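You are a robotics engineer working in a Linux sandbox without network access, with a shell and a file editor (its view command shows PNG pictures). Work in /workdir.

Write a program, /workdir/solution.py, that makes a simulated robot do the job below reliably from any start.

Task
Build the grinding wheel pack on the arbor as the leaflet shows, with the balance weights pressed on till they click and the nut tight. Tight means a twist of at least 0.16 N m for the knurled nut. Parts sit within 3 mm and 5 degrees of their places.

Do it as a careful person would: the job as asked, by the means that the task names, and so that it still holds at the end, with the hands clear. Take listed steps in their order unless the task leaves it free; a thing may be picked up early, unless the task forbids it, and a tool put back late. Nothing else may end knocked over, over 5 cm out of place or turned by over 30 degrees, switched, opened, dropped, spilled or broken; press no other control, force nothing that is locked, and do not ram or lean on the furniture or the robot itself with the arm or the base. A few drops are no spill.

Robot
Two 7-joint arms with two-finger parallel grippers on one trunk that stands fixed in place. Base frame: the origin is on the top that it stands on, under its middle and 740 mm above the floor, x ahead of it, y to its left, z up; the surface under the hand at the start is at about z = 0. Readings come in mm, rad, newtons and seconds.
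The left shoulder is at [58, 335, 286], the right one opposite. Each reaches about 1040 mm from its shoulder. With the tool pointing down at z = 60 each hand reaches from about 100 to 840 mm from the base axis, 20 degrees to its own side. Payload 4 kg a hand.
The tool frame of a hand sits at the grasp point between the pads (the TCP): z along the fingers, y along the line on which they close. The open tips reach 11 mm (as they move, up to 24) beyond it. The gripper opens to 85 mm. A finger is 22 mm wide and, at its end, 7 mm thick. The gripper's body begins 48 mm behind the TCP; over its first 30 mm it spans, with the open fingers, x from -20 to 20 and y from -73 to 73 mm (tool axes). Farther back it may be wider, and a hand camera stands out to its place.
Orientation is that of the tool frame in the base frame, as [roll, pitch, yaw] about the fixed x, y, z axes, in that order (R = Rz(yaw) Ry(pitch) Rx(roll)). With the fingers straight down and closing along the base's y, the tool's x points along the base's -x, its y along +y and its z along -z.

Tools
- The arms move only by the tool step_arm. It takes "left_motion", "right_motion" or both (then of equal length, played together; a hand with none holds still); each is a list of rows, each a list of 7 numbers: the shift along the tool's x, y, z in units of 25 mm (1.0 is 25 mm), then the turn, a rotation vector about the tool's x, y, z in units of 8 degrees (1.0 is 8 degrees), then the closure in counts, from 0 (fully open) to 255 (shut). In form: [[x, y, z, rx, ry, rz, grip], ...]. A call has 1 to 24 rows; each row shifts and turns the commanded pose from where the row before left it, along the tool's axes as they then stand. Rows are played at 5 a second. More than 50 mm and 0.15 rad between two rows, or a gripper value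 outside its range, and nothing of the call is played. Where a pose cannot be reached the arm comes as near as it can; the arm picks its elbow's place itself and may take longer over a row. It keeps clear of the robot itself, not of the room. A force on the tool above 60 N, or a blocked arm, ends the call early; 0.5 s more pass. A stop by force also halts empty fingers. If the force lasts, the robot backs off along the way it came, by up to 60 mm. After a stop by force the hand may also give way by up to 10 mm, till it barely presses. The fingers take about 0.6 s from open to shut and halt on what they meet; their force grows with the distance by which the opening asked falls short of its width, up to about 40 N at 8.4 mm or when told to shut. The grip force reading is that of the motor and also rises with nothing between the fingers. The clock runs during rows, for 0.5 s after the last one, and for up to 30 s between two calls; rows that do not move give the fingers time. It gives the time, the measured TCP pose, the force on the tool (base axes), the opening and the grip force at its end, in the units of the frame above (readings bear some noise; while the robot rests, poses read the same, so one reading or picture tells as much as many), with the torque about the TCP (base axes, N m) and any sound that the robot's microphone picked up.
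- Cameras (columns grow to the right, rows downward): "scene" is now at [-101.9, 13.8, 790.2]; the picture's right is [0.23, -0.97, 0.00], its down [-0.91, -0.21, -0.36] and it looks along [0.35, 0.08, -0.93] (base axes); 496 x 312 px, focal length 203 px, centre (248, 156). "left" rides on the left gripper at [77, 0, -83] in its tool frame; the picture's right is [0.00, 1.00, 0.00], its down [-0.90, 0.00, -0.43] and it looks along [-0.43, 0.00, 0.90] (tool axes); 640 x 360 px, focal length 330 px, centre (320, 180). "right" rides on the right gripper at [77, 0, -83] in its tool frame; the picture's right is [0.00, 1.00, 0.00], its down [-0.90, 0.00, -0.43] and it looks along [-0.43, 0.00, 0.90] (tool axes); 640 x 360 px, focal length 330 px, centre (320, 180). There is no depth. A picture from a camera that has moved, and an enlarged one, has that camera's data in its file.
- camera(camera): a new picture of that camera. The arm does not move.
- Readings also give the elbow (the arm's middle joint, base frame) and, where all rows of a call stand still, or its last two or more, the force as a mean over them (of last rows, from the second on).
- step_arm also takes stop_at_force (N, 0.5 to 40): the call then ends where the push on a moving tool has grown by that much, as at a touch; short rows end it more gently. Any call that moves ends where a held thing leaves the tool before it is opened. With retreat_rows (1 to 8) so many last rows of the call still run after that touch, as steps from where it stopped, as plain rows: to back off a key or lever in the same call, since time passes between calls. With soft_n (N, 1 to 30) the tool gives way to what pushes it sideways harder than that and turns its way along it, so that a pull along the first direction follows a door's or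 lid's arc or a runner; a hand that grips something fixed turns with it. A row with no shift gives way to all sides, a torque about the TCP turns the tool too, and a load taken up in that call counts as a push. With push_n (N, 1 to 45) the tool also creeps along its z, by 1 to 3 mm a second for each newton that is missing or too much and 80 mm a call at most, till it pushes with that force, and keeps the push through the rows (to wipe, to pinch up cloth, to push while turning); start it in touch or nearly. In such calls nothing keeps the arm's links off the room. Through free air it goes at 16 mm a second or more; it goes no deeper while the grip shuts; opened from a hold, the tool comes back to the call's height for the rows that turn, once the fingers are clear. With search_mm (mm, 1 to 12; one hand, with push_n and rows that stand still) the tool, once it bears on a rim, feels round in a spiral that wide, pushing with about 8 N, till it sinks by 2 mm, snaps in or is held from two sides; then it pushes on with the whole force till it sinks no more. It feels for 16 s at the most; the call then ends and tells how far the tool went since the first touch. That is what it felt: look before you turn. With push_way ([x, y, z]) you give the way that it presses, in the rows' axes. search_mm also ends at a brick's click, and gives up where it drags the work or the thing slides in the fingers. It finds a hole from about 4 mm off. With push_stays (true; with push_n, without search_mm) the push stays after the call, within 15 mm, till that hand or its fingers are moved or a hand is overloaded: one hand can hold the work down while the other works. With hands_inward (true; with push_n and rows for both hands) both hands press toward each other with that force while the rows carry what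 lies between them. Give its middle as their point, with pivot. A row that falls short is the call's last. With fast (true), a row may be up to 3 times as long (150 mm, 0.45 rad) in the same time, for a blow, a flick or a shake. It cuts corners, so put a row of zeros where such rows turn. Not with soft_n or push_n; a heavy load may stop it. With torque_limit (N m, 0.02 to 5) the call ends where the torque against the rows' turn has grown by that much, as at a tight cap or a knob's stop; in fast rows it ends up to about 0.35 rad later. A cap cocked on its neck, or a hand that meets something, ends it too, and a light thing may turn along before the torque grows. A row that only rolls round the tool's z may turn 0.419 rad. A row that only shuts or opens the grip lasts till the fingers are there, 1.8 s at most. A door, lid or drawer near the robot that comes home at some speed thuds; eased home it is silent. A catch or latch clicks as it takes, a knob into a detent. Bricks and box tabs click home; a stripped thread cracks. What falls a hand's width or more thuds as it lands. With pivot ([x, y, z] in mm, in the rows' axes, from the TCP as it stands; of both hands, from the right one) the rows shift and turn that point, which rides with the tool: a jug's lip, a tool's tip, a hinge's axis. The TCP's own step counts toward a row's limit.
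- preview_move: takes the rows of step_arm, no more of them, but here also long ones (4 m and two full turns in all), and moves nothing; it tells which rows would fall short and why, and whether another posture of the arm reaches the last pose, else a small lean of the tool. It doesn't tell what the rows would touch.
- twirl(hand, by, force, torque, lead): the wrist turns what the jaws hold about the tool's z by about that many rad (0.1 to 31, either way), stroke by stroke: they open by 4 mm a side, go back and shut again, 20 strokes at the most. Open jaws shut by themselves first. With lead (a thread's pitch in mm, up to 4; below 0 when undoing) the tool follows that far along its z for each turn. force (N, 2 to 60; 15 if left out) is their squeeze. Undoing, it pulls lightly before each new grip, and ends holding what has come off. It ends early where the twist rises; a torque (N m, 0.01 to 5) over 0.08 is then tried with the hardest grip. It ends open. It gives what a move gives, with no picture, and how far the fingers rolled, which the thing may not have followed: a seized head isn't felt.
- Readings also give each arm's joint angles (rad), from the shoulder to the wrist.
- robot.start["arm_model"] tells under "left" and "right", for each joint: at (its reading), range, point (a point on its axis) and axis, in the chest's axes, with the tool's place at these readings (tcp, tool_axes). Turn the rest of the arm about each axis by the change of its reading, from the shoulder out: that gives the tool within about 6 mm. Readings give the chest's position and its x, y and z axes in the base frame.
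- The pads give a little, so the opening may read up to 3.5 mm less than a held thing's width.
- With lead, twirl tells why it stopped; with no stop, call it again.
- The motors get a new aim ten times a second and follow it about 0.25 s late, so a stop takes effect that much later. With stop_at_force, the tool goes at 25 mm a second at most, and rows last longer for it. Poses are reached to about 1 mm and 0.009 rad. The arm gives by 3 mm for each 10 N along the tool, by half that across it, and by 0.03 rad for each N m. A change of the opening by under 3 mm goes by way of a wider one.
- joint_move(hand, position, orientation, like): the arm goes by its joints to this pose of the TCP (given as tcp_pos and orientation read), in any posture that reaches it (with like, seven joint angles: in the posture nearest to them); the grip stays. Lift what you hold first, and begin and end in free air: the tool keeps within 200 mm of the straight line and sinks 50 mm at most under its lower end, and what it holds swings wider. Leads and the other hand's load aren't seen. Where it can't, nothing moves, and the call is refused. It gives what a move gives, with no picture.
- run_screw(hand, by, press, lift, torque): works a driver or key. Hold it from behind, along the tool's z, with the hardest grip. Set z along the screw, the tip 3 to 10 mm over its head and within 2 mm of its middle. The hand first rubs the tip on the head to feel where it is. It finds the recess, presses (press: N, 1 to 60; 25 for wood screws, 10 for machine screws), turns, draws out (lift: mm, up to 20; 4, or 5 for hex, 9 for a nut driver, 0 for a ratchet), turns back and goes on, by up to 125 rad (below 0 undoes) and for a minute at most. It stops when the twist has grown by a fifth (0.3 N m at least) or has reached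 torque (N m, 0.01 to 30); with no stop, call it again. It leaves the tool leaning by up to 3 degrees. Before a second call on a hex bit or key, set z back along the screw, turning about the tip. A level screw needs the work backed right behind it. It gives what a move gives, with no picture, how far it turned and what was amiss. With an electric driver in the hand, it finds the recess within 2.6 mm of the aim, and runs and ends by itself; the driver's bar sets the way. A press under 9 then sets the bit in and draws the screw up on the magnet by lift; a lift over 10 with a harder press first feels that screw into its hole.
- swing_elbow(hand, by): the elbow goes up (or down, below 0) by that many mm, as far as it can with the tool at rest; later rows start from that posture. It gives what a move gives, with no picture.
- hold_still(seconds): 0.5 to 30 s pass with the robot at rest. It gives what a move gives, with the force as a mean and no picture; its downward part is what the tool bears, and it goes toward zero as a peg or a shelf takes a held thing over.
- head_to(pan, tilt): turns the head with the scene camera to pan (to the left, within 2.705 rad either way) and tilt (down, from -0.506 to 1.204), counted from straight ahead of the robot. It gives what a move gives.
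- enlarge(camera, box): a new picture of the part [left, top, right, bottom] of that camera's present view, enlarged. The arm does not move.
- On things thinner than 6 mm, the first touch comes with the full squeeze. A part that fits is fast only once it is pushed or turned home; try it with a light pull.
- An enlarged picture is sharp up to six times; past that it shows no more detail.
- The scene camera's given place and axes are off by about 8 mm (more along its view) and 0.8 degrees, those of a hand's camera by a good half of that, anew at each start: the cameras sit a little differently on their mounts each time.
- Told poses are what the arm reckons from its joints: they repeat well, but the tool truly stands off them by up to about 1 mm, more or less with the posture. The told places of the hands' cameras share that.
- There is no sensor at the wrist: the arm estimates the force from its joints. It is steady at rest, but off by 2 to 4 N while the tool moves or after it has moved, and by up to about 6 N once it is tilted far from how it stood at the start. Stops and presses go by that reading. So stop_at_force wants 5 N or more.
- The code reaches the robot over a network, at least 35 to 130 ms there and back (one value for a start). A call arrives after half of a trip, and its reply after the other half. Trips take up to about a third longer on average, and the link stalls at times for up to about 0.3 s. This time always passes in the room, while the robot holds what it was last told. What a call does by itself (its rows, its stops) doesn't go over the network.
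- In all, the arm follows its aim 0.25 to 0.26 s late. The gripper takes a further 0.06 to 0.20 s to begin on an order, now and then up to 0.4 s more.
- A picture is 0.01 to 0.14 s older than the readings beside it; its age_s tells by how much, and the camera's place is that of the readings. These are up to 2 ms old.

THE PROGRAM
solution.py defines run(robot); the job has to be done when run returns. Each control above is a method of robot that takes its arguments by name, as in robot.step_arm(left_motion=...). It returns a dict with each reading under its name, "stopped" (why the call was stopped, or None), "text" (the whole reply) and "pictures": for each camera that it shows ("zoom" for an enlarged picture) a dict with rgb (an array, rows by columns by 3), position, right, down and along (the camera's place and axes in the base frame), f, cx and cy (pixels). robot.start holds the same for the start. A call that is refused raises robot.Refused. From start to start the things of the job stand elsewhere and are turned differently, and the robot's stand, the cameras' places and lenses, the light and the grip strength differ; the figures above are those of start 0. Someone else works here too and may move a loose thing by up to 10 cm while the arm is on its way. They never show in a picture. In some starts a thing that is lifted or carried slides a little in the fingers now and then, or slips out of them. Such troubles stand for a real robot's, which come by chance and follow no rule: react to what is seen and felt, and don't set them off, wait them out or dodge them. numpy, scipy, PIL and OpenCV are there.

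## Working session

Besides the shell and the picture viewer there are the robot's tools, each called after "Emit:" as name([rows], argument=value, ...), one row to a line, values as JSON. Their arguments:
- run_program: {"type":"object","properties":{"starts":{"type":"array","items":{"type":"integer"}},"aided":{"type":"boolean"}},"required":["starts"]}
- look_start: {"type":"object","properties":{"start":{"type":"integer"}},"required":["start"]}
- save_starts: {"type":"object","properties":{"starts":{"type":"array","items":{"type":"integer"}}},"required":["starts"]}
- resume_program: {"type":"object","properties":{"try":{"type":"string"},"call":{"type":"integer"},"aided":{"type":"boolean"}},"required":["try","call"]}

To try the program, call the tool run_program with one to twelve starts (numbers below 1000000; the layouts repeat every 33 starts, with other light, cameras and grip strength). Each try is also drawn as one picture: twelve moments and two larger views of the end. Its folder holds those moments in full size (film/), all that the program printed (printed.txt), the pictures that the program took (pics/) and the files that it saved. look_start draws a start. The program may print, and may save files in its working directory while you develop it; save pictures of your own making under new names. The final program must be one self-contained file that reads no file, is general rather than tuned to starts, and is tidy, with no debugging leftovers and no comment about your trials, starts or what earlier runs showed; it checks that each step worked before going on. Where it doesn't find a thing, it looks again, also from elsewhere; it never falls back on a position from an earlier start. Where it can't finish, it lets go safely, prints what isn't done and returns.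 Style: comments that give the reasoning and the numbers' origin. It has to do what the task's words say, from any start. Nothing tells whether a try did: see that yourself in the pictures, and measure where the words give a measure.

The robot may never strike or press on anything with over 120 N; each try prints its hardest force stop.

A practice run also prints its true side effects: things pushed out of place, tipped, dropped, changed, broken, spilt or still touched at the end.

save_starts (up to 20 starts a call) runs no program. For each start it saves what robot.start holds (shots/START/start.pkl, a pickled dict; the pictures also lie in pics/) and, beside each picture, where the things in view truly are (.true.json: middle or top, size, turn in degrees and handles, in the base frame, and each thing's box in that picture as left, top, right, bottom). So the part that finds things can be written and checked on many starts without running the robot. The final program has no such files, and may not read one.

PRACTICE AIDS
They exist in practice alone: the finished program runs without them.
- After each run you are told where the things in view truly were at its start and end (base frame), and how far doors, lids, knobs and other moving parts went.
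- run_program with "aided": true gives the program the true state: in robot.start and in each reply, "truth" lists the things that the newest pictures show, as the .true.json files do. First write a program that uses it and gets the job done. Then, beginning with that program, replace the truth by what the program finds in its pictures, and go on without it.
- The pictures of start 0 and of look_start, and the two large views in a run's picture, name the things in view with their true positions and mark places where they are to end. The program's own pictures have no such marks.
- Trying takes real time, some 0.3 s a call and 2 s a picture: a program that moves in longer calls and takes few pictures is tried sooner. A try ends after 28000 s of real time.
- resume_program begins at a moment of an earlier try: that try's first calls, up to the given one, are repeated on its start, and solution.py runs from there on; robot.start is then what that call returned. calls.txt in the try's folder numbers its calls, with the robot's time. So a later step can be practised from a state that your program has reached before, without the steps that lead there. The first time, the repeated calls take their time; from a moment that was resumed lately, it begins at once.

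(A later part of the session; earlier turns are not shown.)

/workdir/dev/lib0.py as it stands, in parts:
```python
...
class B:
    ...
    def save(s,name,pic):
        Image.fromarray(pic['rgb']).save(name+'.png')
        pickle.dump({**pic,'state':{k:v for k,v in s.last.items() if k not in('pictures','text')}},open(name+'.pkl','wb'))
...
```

Emit:
run_program(starts=[300,301,302,303,304,305,306,307,308,309,310,311])

```text
start 300: the program ran to its end; ended at 556 s after 303 calls; force stops 0; side effects: none; picture: runs/047_start300/film.png
truly, at the start (base frame, mm): back flange middle [604.0, -167.0, 5.0], turned 14.0 degrees; abrasive wheel middle [570.0, 92.0, 7.0], turned -65.0 degrees; spacer ring middle [433.0, -202.0, 5.0], turned -34.0 degrees; abrasive wheel middle [111.0, 35.0, 7.0], turned -47.0 degrees; spacer ring middle [613.0, -249.0, 5.0], turned 174.0 degrees; abrasive wheel middle [373.0, 86.0, 7.0], turned -115.0 degrees; balance flange middle [681.0, 5.0, 9.0], turned 116.0 degrees; balance weight middle [370.0, -62.0, 7.0], turned 170.0 degrees; balance weight middle [308.0, -128.0, 7.0], turned -116.0 degrees; balance weight middle [635.0, 101.0, 7.0], turned 120.0 degrees; knurled nut middle [265.0, -17.0, 15.0], turned -103.0 degrees; leaflet middle [536.0, 262.0, 133.0], turned -4.0 degrees
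truly, at the end (base frame, mm): abrasive wheel middle [480.0, -20.0, 58.0], turned -95.0 degrees; abrasive wheel middle [480.0, -20.0, 80.0], turned 102.0 degrees; abrasive wheel middle [480.0, -20.0, 102.0], turned -84.0 degrees; balance flange middle [480.0, -20.0, 117.0], turned 120.0 degrees; balance weight middle [460.0, -9.0, 125.0], turned 140.0 degrees; balance weight middle [500.0, -9.0, 125.0], turned -41.0 degrees; balance weight middle [480.0, -43.0, 125.0], turned 30.0 degrees; knurled nut middle [480.0, -20.0, 134.0], turned -98.0 degrees
Next: find the arbor and the parts.
Next: put on the back flange.
Next: put on the green wheel.
Next: put on the spacer ring.
Next: put on the pink wheel.
Next: put on the spacer ring.
Next: put on the cream wheel.
Next: put on the balance flange.
Next: press on a balance weight.
Next: press on a balance weight.
Next: press on a balance weight.
Next: put on the knurled nut.
Next: tighten the knurled nut.
Done: the pack is built and its nut is tight.

start 301: the program ran to its end; ended at 610 s after 356 calls; force stops 0; side effects: none; picture: runs/047_start301/film.png
truly, at the start (base frame, mm): back flange middle [212.0, 35.0, 5.0], turned -122.0 degrees; abrasive wheel middle [131.0, -163.0, 7.0], turned -123.0 degrees; spacer ring middle [238.0, 139.0, 5.0], turned -67.0 degrees; abrasive wheel middle [269.0, 302.0, 7.0], turned -113.0 degrees; spacer ring middle [356.0, -182.0, 5.0], turned -84.0 degrees; abrasive wheel middle [382.0, -65.0, 7.0], turned 172.0 degrees; balance flange middle [258.0, -321.0, 9.0], turned 30.0 degrees; balance weight middle [380.0, -131.0, 7.0], turned 154.0 degrees; knurled nut middle [165.0, 250.0, 15.0], turned -74.0 degrees; leaflet middle [539.0, -39.0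, 133.0], turned -93.0 degrees
truly, at the end (base frame, mm): abrasive wheel middle [280.0, -80.0, 58.0], turned -140.0 degrees; abrasive wheel middle [280.0, -80.0, 80.0], turned -98.0 degrees; abrasive wheel middle [280.0, -80.0, 102.0], turned 157.0 degrees; balance flange middle [280.0, -80.0, 117.0], turned 31.0 degrees; balance weight middle [291.0, -60.0, 125.0], turned -120.0 degrees; balance weight middle [257.0, -80.0, 125.0], turned 127.0 degrees; balance weight middle [292.0, -100.0, 125.0], turned -160.0 degrees; knurled nut middle [280.0, -80.0, 134.0], turned -68.0 degrees
Next: find the arbor and the parts.
Next: put on the back flange.
Next: put on the green wheel.
Trouble: the green wheel slipped out of the fingers.
Trouble: the green wheel is not between the fingers.
Next: put on the spacer ring.
Next: put on the pink wheel.
Next: put on the spacer ring.
Next: put on the cream wheel.
Next: put on the balance flange.
Next: press on a balance weight.
Next: press on a balance weight.
Next: press on a balance weight.
Next: put on the knurled nut.
Next: tighten the knurled nut.
Done: the pack is built and its nut is tight.

start 302: the program ran to its end; ended at 592 s after 328 calls; force stops 0; side effects: none; picture: runs/047_start302/film.png
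truly, at the start (base frame, mm): back flange middle [357.0, -186.0, 5.0], turned -162.0 degrees; abrasive wheel middle [398.0, -361.0, 7.0], turned -169.0 degrees; spacer ring middle [249.0, -138.0, 5.0], turned -131.0 degrees; abrasive wheel middle [277.0, 104.0, 7.0], turned 68.0 degrees; spacer ring middle [164.0, -374.0, 5.0], turned 60.0 degrees; abrasive wheel middle [251.0, -10.0, 7.0], turned 81.0 degrees; balance flange middle [392.0, -524.0, 9.0], turned -8.0 degrees; knurled nut middle [387.0, -15.0, 15.0], turned -118.0 degrees; leaflet middle [572.0, -251.0, 133.0], turned -87.0 degrees
truly, at the end (base frame, mm): abrasive wheel middle [280.0, -280.0, 58.0], turned 175.0 degrees; abrasive wheel middle [280.0, -280.0, 80.0], turned 131.0 degrees; abrasive wheel middle [280.0, -280.0, 102.0], turned 143.0 degrees; balance flange middle [280.0, -280.0, 117.0], turned -88.0 degrees; balance weight middle [291.0, -260.0, 125.0], turned -11.0 degrees; balance weight middle [292.0, -299.0, 125.0], turned 11.0 degrees; balance weight middle [257.0, -281.0, 125.0], turned -150.0 degrees; knurled nut middle [280.0, -280.0, 134.0], turned -110.0 degrees
Next: find the arbor and the parts.
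Next: put on the back flange.
Next: put on the green wheel.
Next: put on the spacer ring.
Next: put on the pink wheel.
Trouble: the pink wheel slipped out of the fingers.
Next: put on the spacer ring.
Next: put on the cream wheel.
Next: put on the balance flange.
Next: press on a balance weight.
Next: press on a balance weight.
Next: press on a balance weight.
Next: put on the knurled nut.
Next: tighten the knurled nut.
Done: the pack is built and its nut is tight.

start 303: the program ran to its end; ended at 561 s after 304 calls; force stops 0; side effects: none; picture: runs/047_start303/film.png
truly, at the start (base frame, mm): back flange middle [273.0, -64.0, 5.0], turned -171.0 degrees; abrasive wheel middle [371.0, -81.0, 7.0], turned 107.0 degrees; spacer ring middle [260.0, 10.0, 5.0], turned 134.0 degrees; abrasive wheel middle [393.0, 93.0, 7.0], turned 72.0 degrees; spacer ring middle [594.0, 48.0, 5.0], turned 84.0 degrees; abrasive wheel middle [136.0, -2.0, 7.0], turned 84.0 degrees; balance flange middle [582.0, -134.0, 9.0], turned 173.0 degrees; balance weight middle [663.0, -79.0, 7.0], turned -124.0 degrees; balance weight middle [503.0, -115.0, 7.0], turned 6.0 degrees; balance weight middle [721.0, 94.0, 7.0], turned -95.0 degrees; knurled nut middle [280.0, 92.0, 15.0], turned -72.0 degrees; leaflet middle [424.0, 273.0, 133.0], turned 9.0 degrees
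truly, at the end (base frame, mm): back flange middle [480.0, -20.0, 47.0], turned 129.0 degrees; abrasive wheel middle [480.0, -20.0, 58.0], turned 151.0 degrees; spacer ring middle [480.0, -20.0, 91.0], turned 89.0 degrees; abrasive wheel middle [480.0, -20.0, 80.0], turned 56.0 degrees; spacer ring middle [480.0, -20.0, 69.0], turned 24.0 degrees; abrasive wheel middle [480.0, -20.0, 102.0], turned -21.0 degrees; balance flange middle [480.0, -20.0, 117.0], turned -121.0 degrees; balance weight middle [460.0, -8.0, 125.0], turned 177.0 degrees; balance weight middle [500.0, -9.0, 125.0], turned -24.0 degrees; balance weight middle [480.0, -43.0, 125.0], turned -34.0 degrees; knurled nut middle [480.0, -20.0, 134.0], turned -98.0 degrees
Next: find the arbor and the parts.
Next: put on the back flange.
Next: put on the green wheel.
Next: put on the spacer ring.
Next: put on the pink wheel.
Next: put on the spacer ring.
Next: put on the cream wheel.
Next: put on the balance flange.
Next: press on a balance weight.
Next: press on a balance weight.
Next: press on a balance weight.
Next: put on the knurled nut.
Next: tighten the knurled nut.
Done: the pack is built and its nut is tight.

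start 304: the program ran to its end; ended at 561 s after 320 calls; force stops 0; side effects: none; picture: runs/047_start304/film.png
truly, at the start (base frame, mm): back flange middle [265.0, -23.0, 5.0], turned -89.0 degrees; abrasive wheel middle [844.0, -36.0, 7.0], turned 91.0 degrees; spacer ring middle [596.0, -136.0, 5.0], turned 93.0 degrees; abrasive wheel middle [243.0, 150.0, 7.0], turned -66.0 degrees; spacer ring middle [767.0, 123.0, 5.0], turned 147.0 degrees; abrasive wheel middle [434.0, 105.0, 7.0], turned -65.0 degrees; balance flange middle [566.0, 125.0, 9.0], turned 28.0 degrees; balance weight middle [773.0, -5.0, 7.0], turned -93.0 degrees; balance weight middle [770.0, -222.0, 7.0], turned 37.0 degrees; balance weight middle [477.0, -50.0, 7.0], turned 120.0 degrees; knurled nut middle [409.0, -35.0, 15.0], turned 80.0 degrees; leaflet middle [541.0, 290.0, 133.0], turned 2.0 degrees
truly, at the end (base frame, mm): back flange middle [580.0, -19.0, 47.0], turned -177.0 degrees; abrasive wheel middle [580.0, -20.0, 58.0], turned 79.0 degrees; spacer ring middle [580.0, -20.0, 91.0], turned 111.0 degrees; abrasive wheel middle [580.0, -20.0, 80.0], turned -126.0 degrees; abrasive wheel middle [580.0, -20.0, 102.0], turned -80.0 degrees; balance flange middle [580.0, -20.0, 117.0], turned -1.0 degrees; balance weight middle [560.0, -8.0, 125.0], turned -152.0 degrees; balance weight middle [600.0, -8.0, 125.0], turned 67.0 degrees; balance weight middle [580.0, -42.0, 125.0], turned -135.0 degrees; knurled nut middle [580.0, -20.0, 134.0], turned 59.0 degrees
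Next: find the arbor and the parts.
Next: put on the back flange.
Next: put on the green wheel.
Next: put on the spacer ring.
Next: put on the pink wheel.
Next: put on the spacer ring.
Trouble: the spacer ring stopped short of its place.
Next: put on the cream wheel.
Next: put on the balance flange.
Next: press on a balance weight.
Next: press on a balance weight.
Next: press on a balance weight.
Next: put on the knurled nut.
Next: tighten the knurled nut.
Done: the pack is built and its nut is tight.

start 305: the program ran to its end; ended at 537 s after 295 calls; force stops 0; side effects: none; picture: runs/047_start305/film.png
truly, at the start (base frame, mm): back flange middle [288.0, -62.0, 5.0], turned 119.0 degrees; abrasive wheel middle [435.0, -114.0, 7.0], turned -115.0 degrees; spacer ring middle [273.0, 90.0, 5.0], turned 156.0 degrees; abrasive wheel middle [161.0, 19.0, 7.0], turned -82.0 degrees; spacer ring middle [705.0, -50.0, 5.0], turned 180.0 degrees; abrasive wheel middle [236.0, -203.0, 7.0], turned 23.0 degrees; balance flange middle [546.0, -187.0, 9.0], turned -13.0 degrees; balance weight middle [568.0, -79.0, 7.0], turned -113.0 degrees; balance weight middle [490.0, 90.0, 7.0], turned -35.0 degrees; balance weight middle [369.0, -17.0, 7.0], turned 125.0 degrees; knurled nut middle [304.0, 22.0, 15.0], turned 85.0 degrees; leaflet middle [532.0, 255.0, 133.0], turned -4.0 degrees
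truly, at the end (base frame, mm): back flange middle [480.0, -20.0, 47.0], turned 89.0 degrees; abrasive wheel middle [480.0, -20.0, 58.0], turned -144.0 degrees; spacer ring middle [480.0, -20.0, 91.0], turned 97.0 degrees; abrasive wheel middle [480.0, -20.0, 80.0], turned -172.0 degrees; spacer ring middle [480.0, -20.0, 69.0], turned -119.0 degrees; abrasive wheel middle [480.0, -20.0, 102.0], turned -66.0 degrees; balance flange middle [480.0, -20.0, 117.0], turned 0.0 degrees; balance weight middle [480.0, -43.0, 125.0], turned -97.0 degrees; balance weight middle [500.0, -9.0, 125.0], turned 10.0 degrees; balance weight middle [460.0, -9.0, 125.0], turned 4.0 degrees; knurled nut middle [480.0, -20.0, 134.0], turned 76.0 degrees
Next: find the arbor and the parts.
Next: put on the back flange.
Next: put on the green wheel.
Next: put on the spacer ring.
Next: put on the pink wheel.
Next: put on the spacer ring.
Next: put on the cream wheel.
Next: put on the balance flange.
Next: press on a balance weight.
Next: press on a balance weight.
Next: press on a balance weight.
Next: put on the knurled nut.
Next: tighten the knurled nut.
Done: the pack is built and its nut is tight.

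start 306: the program ran to its end; ended at 602 s after 343 calls; force stops 0; side effects: none; picture: runs/047_start306/film.png
truly, at the start (base frame, mm): back flange middle [134.0, -266.0, 5.0], turned -174.0 degrees; abrasive wheel middle [270.0, -18.0, 7.0], turned -42.0 degrees; spacer ring middle [183.0, 2.0, 5.0], turned 25.0 degrees; abrasive wheel middle [383.0, -102.0, 7.0], turned -52.0 degrees; spacer ring middle [178.0, -92.0, 5.0], turned -178.0 degrees; abrasive wheel middle [90.0, -62.0, 7.0], turned -173.0 degrees; balance flange middle [409.0, -199.0, 9.0], turned 177.0 degrees; balance weight middle [298.0, -327.0, 7.0], turned 164.0 degrees; knurled nut middle [261.0, 109.0, 15.0], turned 22.0 degrees; leaflet middle [572.0, -45.0, 133.0], turned -88.0 degrees
truly, at the end (base frame, mm): abrasive wheel middle [280.0, -130.0, 58.0], turned 34.0 degrees; abrasive wheel middle [280.0, -130.0, 80.0], turned -37.0 degrees; abrasive wheel middle [280.0, -130.0, 102.0], turned -68.0 degrees; balance flange middle [280.0, -130.0, 117.0], turned 150.0 degrees; balance weight middle [291.0, -150.0, 125.0], turned -151.0 degrees; balance weight middle [291.0, -111.0, 125.0], turned 120.0 degrees; balance weight middle [257.0, -130.0, 125.0], turned -55.0 degrees; knurled nut middle [280.0, -130.0, 134.0], turned -2.0 degrees
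Next: find the arbor and the parts.
Next: put on the back flange.
Next: put on the green wheel.
Next: put on the spacer ring.
Next: put on the pink wheel.
Trouble: the pink wheel slipped out of the fingers.
Next: put on the spacer ring.
Next: put on the cream wheel.
Next: put on the balance flange.
Trouble: the balance flange slipped out of the fingers.
Next: press on a balance weight.
Next: press on a balance weight.
Next: press on a balance weight.
Next: put on the knurled nut.
Next: tighten the knurled nut.
Done: the pack is built and its nut is tight.

start 307: the program ran to its end; ended at 602 s after 339 calls; force stops 0; side effects: none; picture: runs/047_start307/film.png
truly, at the start (base frame, mm): back flange middle [703.0, -39.0, 5.0], turned -121.0 degrees; abrasive wheel middle [746.0, -187.0, 7.0], turned -116.0 degrees; spacer ring middle [207.0, -32.0, 5.0], turned -161.0 degrees; abrasive wheel middle [558.0, -206.0, 7.0], turned 41.0 degrees; spacer ring middle [751.0, 56.0, 5.0], turned 10.0 degrees; abrasive wheel middle [442.0, -255.0, 7.0], turned 17.0 degrees; balance flange middle [955.0, -1.0, 9.0], turned 90.0 degrees; balance weight middle [401.0, 80.0, 7.0], turned -66.0 degrees; balance weight middle [476.0, 30.0, 7.0], turned 55.0 degrees; balance weight middle [493.0, 117.0, 7.0], turned 106.0 degrees; knurled nut middle [459.0, -43.0, 15.0], turned -118.0 degrees; leaflet middle [566.0, 285.0, 133.0], turned 11.0 degrees
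truly, at the end (base frame, mm): back flange middle [580.0, -20.0, 47.0], turned 55.0 degrees; abrasive wheel middle [580.0, -20.0, 58.0], turned -101.0 degrees; spacer ring middle [580.0, -20.0, 91.0], turned 95.0 degrees; abrasive wheel middle [580.0, -20.0, 80.0], turned 101.0 degrees; abrasive wheel middle [580.0, -20.0, 102.0], turned 92.0 degrees; balance flange middle [580.0, -20.0, 117.0], turned 119.0 degrees; balance weight middle [600.0, -9.0, 125.0], turned -96.0 degrees; balance weight middle [580.0, -42.0, 125.0], turned -167.0 degrees; balance weight middle [561.0, -8.0, 125.0], turned 32.0 degrees; knurled nut middle [580.0, -20.0, 134.0], turned -140.0 degrees
Next: find the arbor and the parts.
Next: put on the back flange.
Trouble: the back flange slipped out of the fingers.
Next: put on the green wheel.
Next: put on the spacer ring.
Trouble: the spacer ring is not between the fingers.
Next: put on the pink wheel.
Next: put on the spacer ring.
Next: put on the cream wheel.
Next: put on the balance flange.
Next: press on a balance weight.
Next: press on a balance weight.
Next: press on a balance weight.
Next: put on the knurled nut.
Next: tighten the knurled nut.
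Done: the pack is built and its nut is tight.

start 308: the program ran to its end; ended at 615 s after 337 calls; force stops 0; side effects: none; picture: runs/047_start308/film.png
truly, at the start (base frame, mm): back flange middle [236.0, -119.0, 5.0], turned -58.0 degrees; abrasive wheel middle [569.0, -145.0, 7.0], turned -173.0 degrees; spacer ring middle [299.0, -39.0, 5.0], turned 145.0 degrees; abrasive wheel middle [86.0, -169.0, 7.0], turned -140.0 degrees; spacer ring middle [574.0, 61.0, 5.0], turned 0.0 degrees; abrasive wheel middle [437.0, -146.0, 7.0], turned 132.0 degrees; balance flange middle [773.0, -136.0, 9.0], turned -74.0 degrees; balance weight middle [652.0, 47.0, 7.0], turned 51.0 degrees; balance weight middle [508.0, 77.0, 7.0], turned -135.0 degrees; balance weight middle [532.0, 122.0, 7.0], turned -110.0 degrees; knurled nut middle [359.0, -25.0, 15.0], turned 3.0 degrees; leaflet middle [428.0, 290.0, 133.0], turned 8.0 degrees
truly, at the end (base frame, mm): abrasive wheel middle [480.0, -20.0, 58.0], turned -142.0 degrees; abrasive wheel middle [480.0, -20.0, 80.0], turned 10.0 degrees; abrasive wheel middle [480.0, -20.0, 102.0], turned 70.0 degrees; balance flange middle [480.0, -20.0, 117.0], turned -119.0 degrees; balance weight middle [500.0, -8.0, 125.0], turned 98.0 degrees; balance weight middle [481.0, -43.0, 125.0], turned 165.0 degrees; balance weight middle [460.0, -9.0, 125.0], turned 175.0 degrees; knurled nut middle [480.0, -20.0, 134.0], turned 56.0 degrees
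Next: find the arbor and the parts.
Next: put on the back flange.
Next: put on the green wheel.
Next: put on the spacer ring.
Next: put on the pink wheel.
Next: put on the spacer ring.
Next: put on the cream wheel.
Trouble: the cream wheel slipped out of the fingers.
Next: put on the balance flange.
Next: press on a balance weight.
Next: press on a balance weight.
Next: press on a balance weight.
Next: put on the knurled nut.
Next: tighten the knurled nut.
Done: the pack is built and its nut is tight.

start 309: the program ran to its end; ended at 599 s after 311 calls; force stops 0; side effects: none; picture: runs/047_start309/film.png
truly, at the start (base frame, mm): back flange middle [668.0, -131.0, 5.0], turned 59.0 degrees; abrasive wheel middle [800.0, 110.0, 7.0], turned 91.0 degrees; spacer ring middle [346.0, 124.0, 5.0], turned -82.0 degrees; abrasive wheel middle [354.0, -159.0, 7.0], turned 164.0 degrees; spacer ring middle [531.0, -180.0, 5.0], turned 26.0 degrees; abrasive wheel middle [434.0, -7.0, 7.0], turned 129.0 degrees; balance flange middle [693.0, -235.0, 9.0], turned 131.0 degrees; balance weight middle [480.0, -112.0, 7.0], turned -35.0 degrees; balance weight middle [708.0, 37.0, 7.0], turned -33.0 degrees; balance weight middle [482.0, 120.0, 7.0], turned 63.0 degrees; knurled nut middle [588.0, 93.0, 15.0], turned 53.0 degrees; leaflet middle [580.0, 295.0, 133.0], turned 5.0 degrees
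truly, at the end (base frame, mm): back flange middle [580.0, -20.0, 47.0], turned 101.0 degrees; abrasive wheel middle [580.0, -20.0, 58.0], turned 90.0 degrees; spacer ring middle [580.0, -19.0, 69.0], turned -97.0 degrees; abrasive wheel middle [580.0, -20.0, 80.0], turned 74.0 degrees; spacer ring middle [580.0, -20.0, 91.0], turned -33.0 degrees; abrasive wheel middle [580.0, -19.0, 102.0], turned 144.0 degrees; balance flange middle [580.0, -20.0, 117.0], turned 120.0 degrees; balance weight middle [560.0, -8.0, 125.0], turned -125.0 degrees; balance weight middle [580.0, -43.0, 125.0], turned 72.0 degrees; balance weight middle [600.0, -8.0, 125.0], turned 49.0 degrees; knurled nut middle [580.0, -20.0, 134.0], turned 42.0 degrees
Next: find the arbor and the parts.
Next: put on the back flange.
Trouble: the back flange is not between the fingers.
Next: put on the green wheel.
Next: put on the spacer ring.
Next: put on the pink wheel.
Next: put on the spacer ring.
Next: put on the cream wheel.
Next: put on the balance flange.
Next: press on a balance weight.
Next: press on a balance weight.
Next: press on a balance weight.
Next: put on the knurled nut.
Next: tighten the knurled nut.
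Done: the pack is built and its nut is tight.

start 310: the program ran to its end; ended at 563 s after 325 calls; force stops 0; side effects: none; picture: runs/047_start310/film.png
truly, at the start (base frame, mm): back flange middle [382.0, -233.0, 5.0], turned 173.0 degrees; abrasive wheel middle [592.0, -12.0, 7.0], turned 159.0 degrees; spacer ring middle [442.0, -105.0, 5.0], turned -180.0 degrees; abrasive wheel middle [154.0, 103.0, 7.0], turned 100.0 degrees; spacer ring middle [667.0, -75.0, 5.0], turned 14.0 degrees; abrasive wheel middle [399.0, 58.0, 7.0], turned 37.0 degrees; balance flange middle [468.0, -204.0, 9.0], turned -99.0 degrees; balance weight middle [741.0, 139.0, 7.0], turned 27.0 degrees; balance weight middle [780.0, -89.0, 7.0], turned -133.0 degrees; balance weight middle [506.0, 66.0, 7.0], turned 124.0 degrees; knurled nut middle [307.0, -27.0, 15.0], turned 81.0 degrees; leaflet middle [441.0, 291.0, 133.0], turned 4.0 degrees
truly, at the end (base frame, mm): abrasive wheel middle [480.0, -20.0, 58.0], turned 159.0 degrees; abrasive wheel middle [480.0, -20.0, 80.0], turned -170.0 degrees; abrasive wheel middle [480.0, -20.0, 102.0], turned 53.0 degrees; balance flange middle [480.0, -20.0, 117.0], turned -118.0 degrees; balance weight middle [499.0, -8.0, 125.0], turned 57.0 degrees; balance weight middle [460.0, -9.0, 125.0], turned -134.0 degrees; balance weight middle [480.0, -43.0, 125.0], turned 124.0 degrees; knurled nut middle [480.0, -20.0, 134.0], turned 56.0 degrees
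Next: find the arbor and the parts.
Next: put on the back flange.
Trouble: the back flange is not between the fingers.
Next: put on the green wheel.
Next: put on the spacer ring.
Next: put on the pink wheel.
Next: put on the spacer ring.
Next: put on the cream wheel.
Next: put on the balance flange.
Next: press on a balance weight.
Next: press on a balance weight.
Next: press on a balance weight.
Next: put on the knurled nut.
Next: tighten the knurled nut.
Done: the pack is built and its nut is tight.

start 311: the program ran to its end; ended at 551 s after 304 calls; force stops 0; side effects: none; picture: runs/047_start311/film.png
truly, at the start (base frame, mm): back flange middle [135.0, 48.0, 5.0], turned 117.0 degrees; abrasive wheel middle [348.0, -148.0, 7.0], turned -37.0 degrees; spacer ring middle [170.0, -55.0, 5.0], turned 14.0 degrees; abrasive wheel middle [39.0, 124.0, 7.0], turned -100.0 degrees; spacer ring middle [141.0, -131.0, 5.0], turned -141.0 degrees; abrasive wheel middle [263.0, 144.0, 7.0], turned 28.0 degrees; balance flange middle [177.0, -352.0, 9.0], turned -55.0 degrees; knurled nut middle [305.0, -26.0, 15.0], turned 124.0 degrees; leaflet middle [538.0, -259.0, 133.0], turned -87.0 degrees
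truly, at the end (base frame, mm): abrasive wheel middle [230.0, -180.0, 58.0], turned -67.0 degrees; abrasive wheel middle [230.0, -180.0, 80.0], turned -145.0 degrees; abrasive wheel middle [230.0, -180.0, 102.0], turned 73.0 degrees; balance flange middle [230.0, -180.0, 117.0], turned 30.0 degrees; balance weight middle [241.0, -160.0, 125.0], turned -81.0 degrees; balance weight middle [242.0, -200.0, 125.0], turned -98.0 degrees; balance weight middle [207.0, -180.0, 125.0], turned 175.0 degrees; knurled nut middle [230.0, -180.0, 134.0], turned 129.0 degrees
Next: find the arbor and the parts.
Next: put on the back flange.
Next: put on the green wheel.
Next: put on the spacer ring.
Next: put on the pink wheel.
Next: put on the spacer ring.
Next: put on the cream wheel.
Next: put on the balance flange.
Next: press on a balance weight.
Next: press on a balance weight.
Next: press on a balance weight.
Next: put on the knurled nut.
Next: tighten the knurled nut.
Done: the pack is built and its nut is tight.
```

```bash
cd /workdir; ls runs/047_start300 runs/047_start300/film | tr '\n' ' '; echo; grep -n "twirl" runs/047_start300/calls.txt | cut -c1-330; grep -c snap runs/047_*/calls.txt | tr '\n' ' '
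python3 - <<'E'
from PIL import Image
import glob
fs=sorted(glob.glob('/workdir/runs/047_start*/film.png'))
im=Image.new('RGB',(1280,3*200*1+0))
for n,f in enumerate(fs):
    i=Image.open(f).convert('RGB').crop((960,400,1280,600)); im.paste(i,((n%4)*320,(n//4)*200))
im.save('/workdir/pics/ends.png')
# the last hand-camera picture of each try
im=Image.new('RGB',(1280,540))
for n,f in enumerate(fs):
    p=sorted(glob.glob(f.replace('film.png','pics/*.png')))[-1]
    im.paste(Image.open(p).convert('RGB').resize((320,180),Image.LANCZOS),((n%4)*320,(n//4)*180))
im.save('/workdir/pics/lasts.png')
E
```

```text
runs/047_start300: calls.txt film film.png pics printed.txt solution.py  runs/047_start300/film: 00_0s.png 01_23s.png 02_45s.png 03_75s.png 04_100s.png 05_126s.png 06_149s.png 07_190s.png 08_237s.png 09_295s.png 10_345s.png 11_556s.png 
290:290 412.0 s twirl
292:292 472.6 s twirl
294:294 536.2 s twirl
297:297 549.7 s twirl
runs/047_start300/calls.txt:0 runs/047_start301/calls.txt:0 runs/047_start302/calls.txt:0 runs/047_start303/calls.txt:0 runs/047_start304/calls.txt:0 runs/047_start305/calls.txt:0 runs/047_start306/calls.txt:0 runs/047_start307/calls.txt:0 runs/047_start308/calls.txt:0 runs/047_start309/calls.txt:0 runs/047_start310/calls.txt:0 runs/047_start311/calls.txt:0 
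```

View /workdir/pics/ends.png

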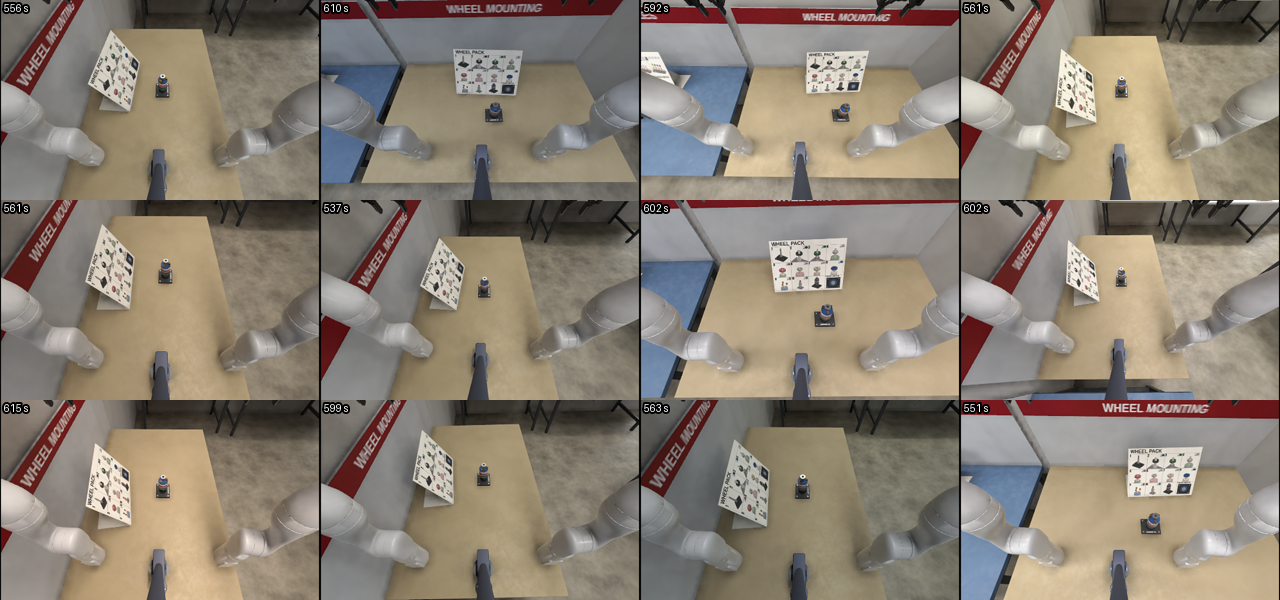

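View /workdir/runs/047_start306/film.png

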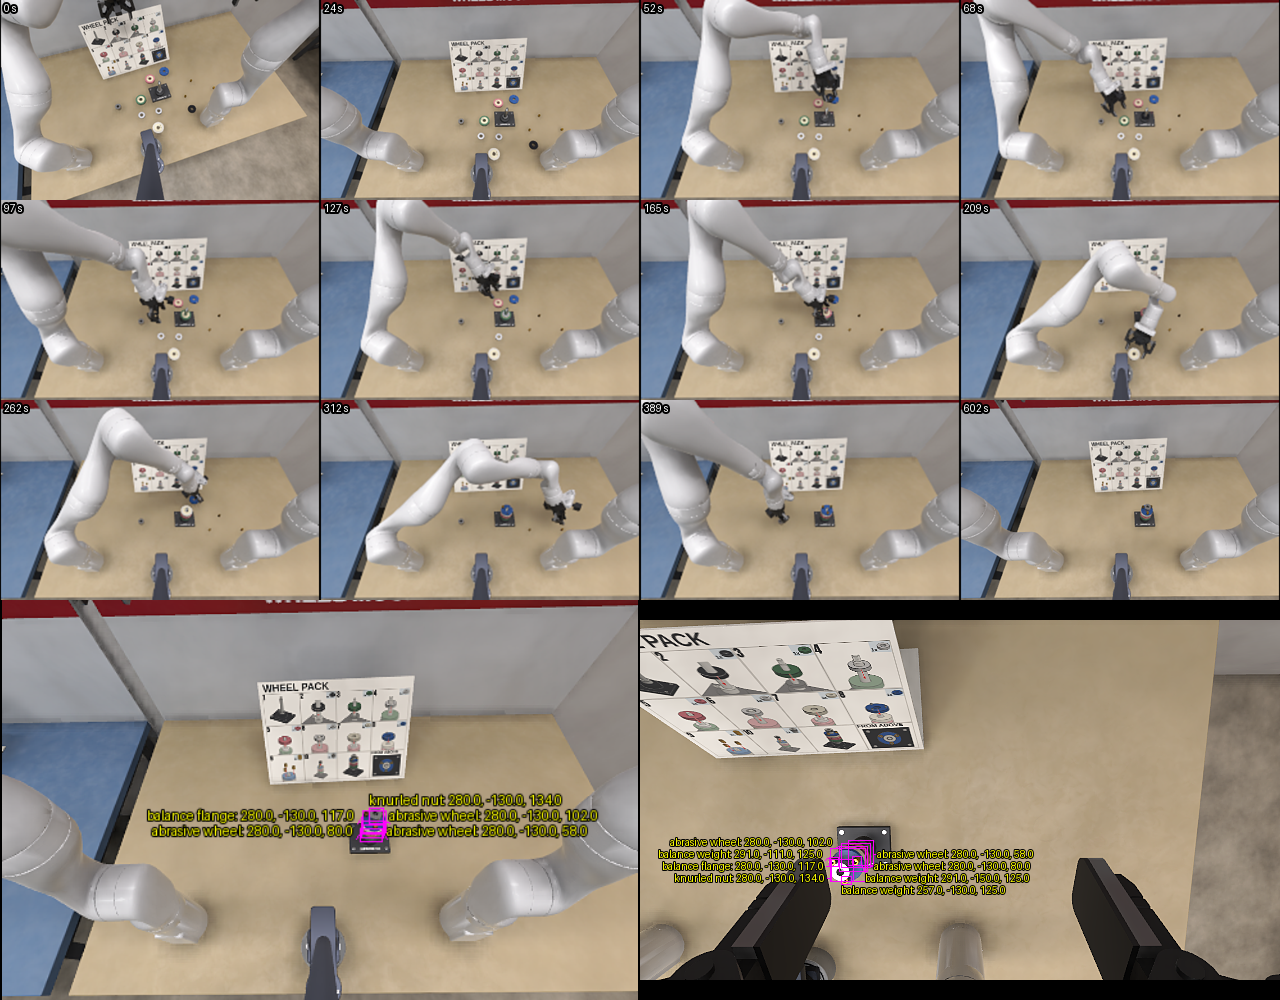

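```bash
cd /workdir; for d in runs/046_*; do echo -n "$d snaps $(grep -c "'heard': 'snap'" $d/log.txt)  "; grep twirl $d/log.txt | tail -1 | cut -c1-250 | sed 's/.*twirl . //; s/\[[^]]*\] F\[[^]]*\]//'; done; cmp solution.py runs/047_start300/solution.py && echo same
```

```text
runs/046_start226 snaps 3  {'by': 0.6, 'torque': 0.24}  T-0.02 gap 48.1/0.1 {'stopped': 'the twist at the wrist rose to the torque asked for', 'fingers rolled': '0.017', 'strokes': '2'} 
runs/046_start227 snaps 3  {'by': 0.6, 'torque': 0.24}  T-0.37 gap 48.5/0.0 {'stopped': 'the twist at the wrist rose to the torque asked for', 'fingers rolled': '0.017', 'strokes': '2'} 
runs/046_start231 snaps 3  {'by': 0.6, 'torque': 0.24}  T-0.18 gap 48.0/0.0 {'stopped': 'the twist at the wrist rose to the torque asked for', 'fingers rolled': '0.035', 'strokes': '2'} 
runs/046_start232 snaps 3  {'by': 0.6, 'torque': 0.24}  T-0.01 gap 48.0/0.1 {'stopped': 'the twist at the wrist rose to the torque asked for', 'fingers rolled': '0.035', 'strokes': '2'} 
runs/046_start233 snaps 3  {'by': 0.6, 'torque': 0.24}  T-0.13 gap 48.2/0.1 {'stopped': 'the twist at the wrist rose to the torque asked for', 'fingers rolled': '0.017', 'strokes': '2'} 
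runs/046_start234 snaps 3  {'by': 0.6, 'torque': 0.24}  T-0.04 gap 48.0/0.0 {'stopped': 'the twist at the wrist rose to the torque asked for', 'fingers rolled': '0.017', 'strokes': '2'} 
same
```

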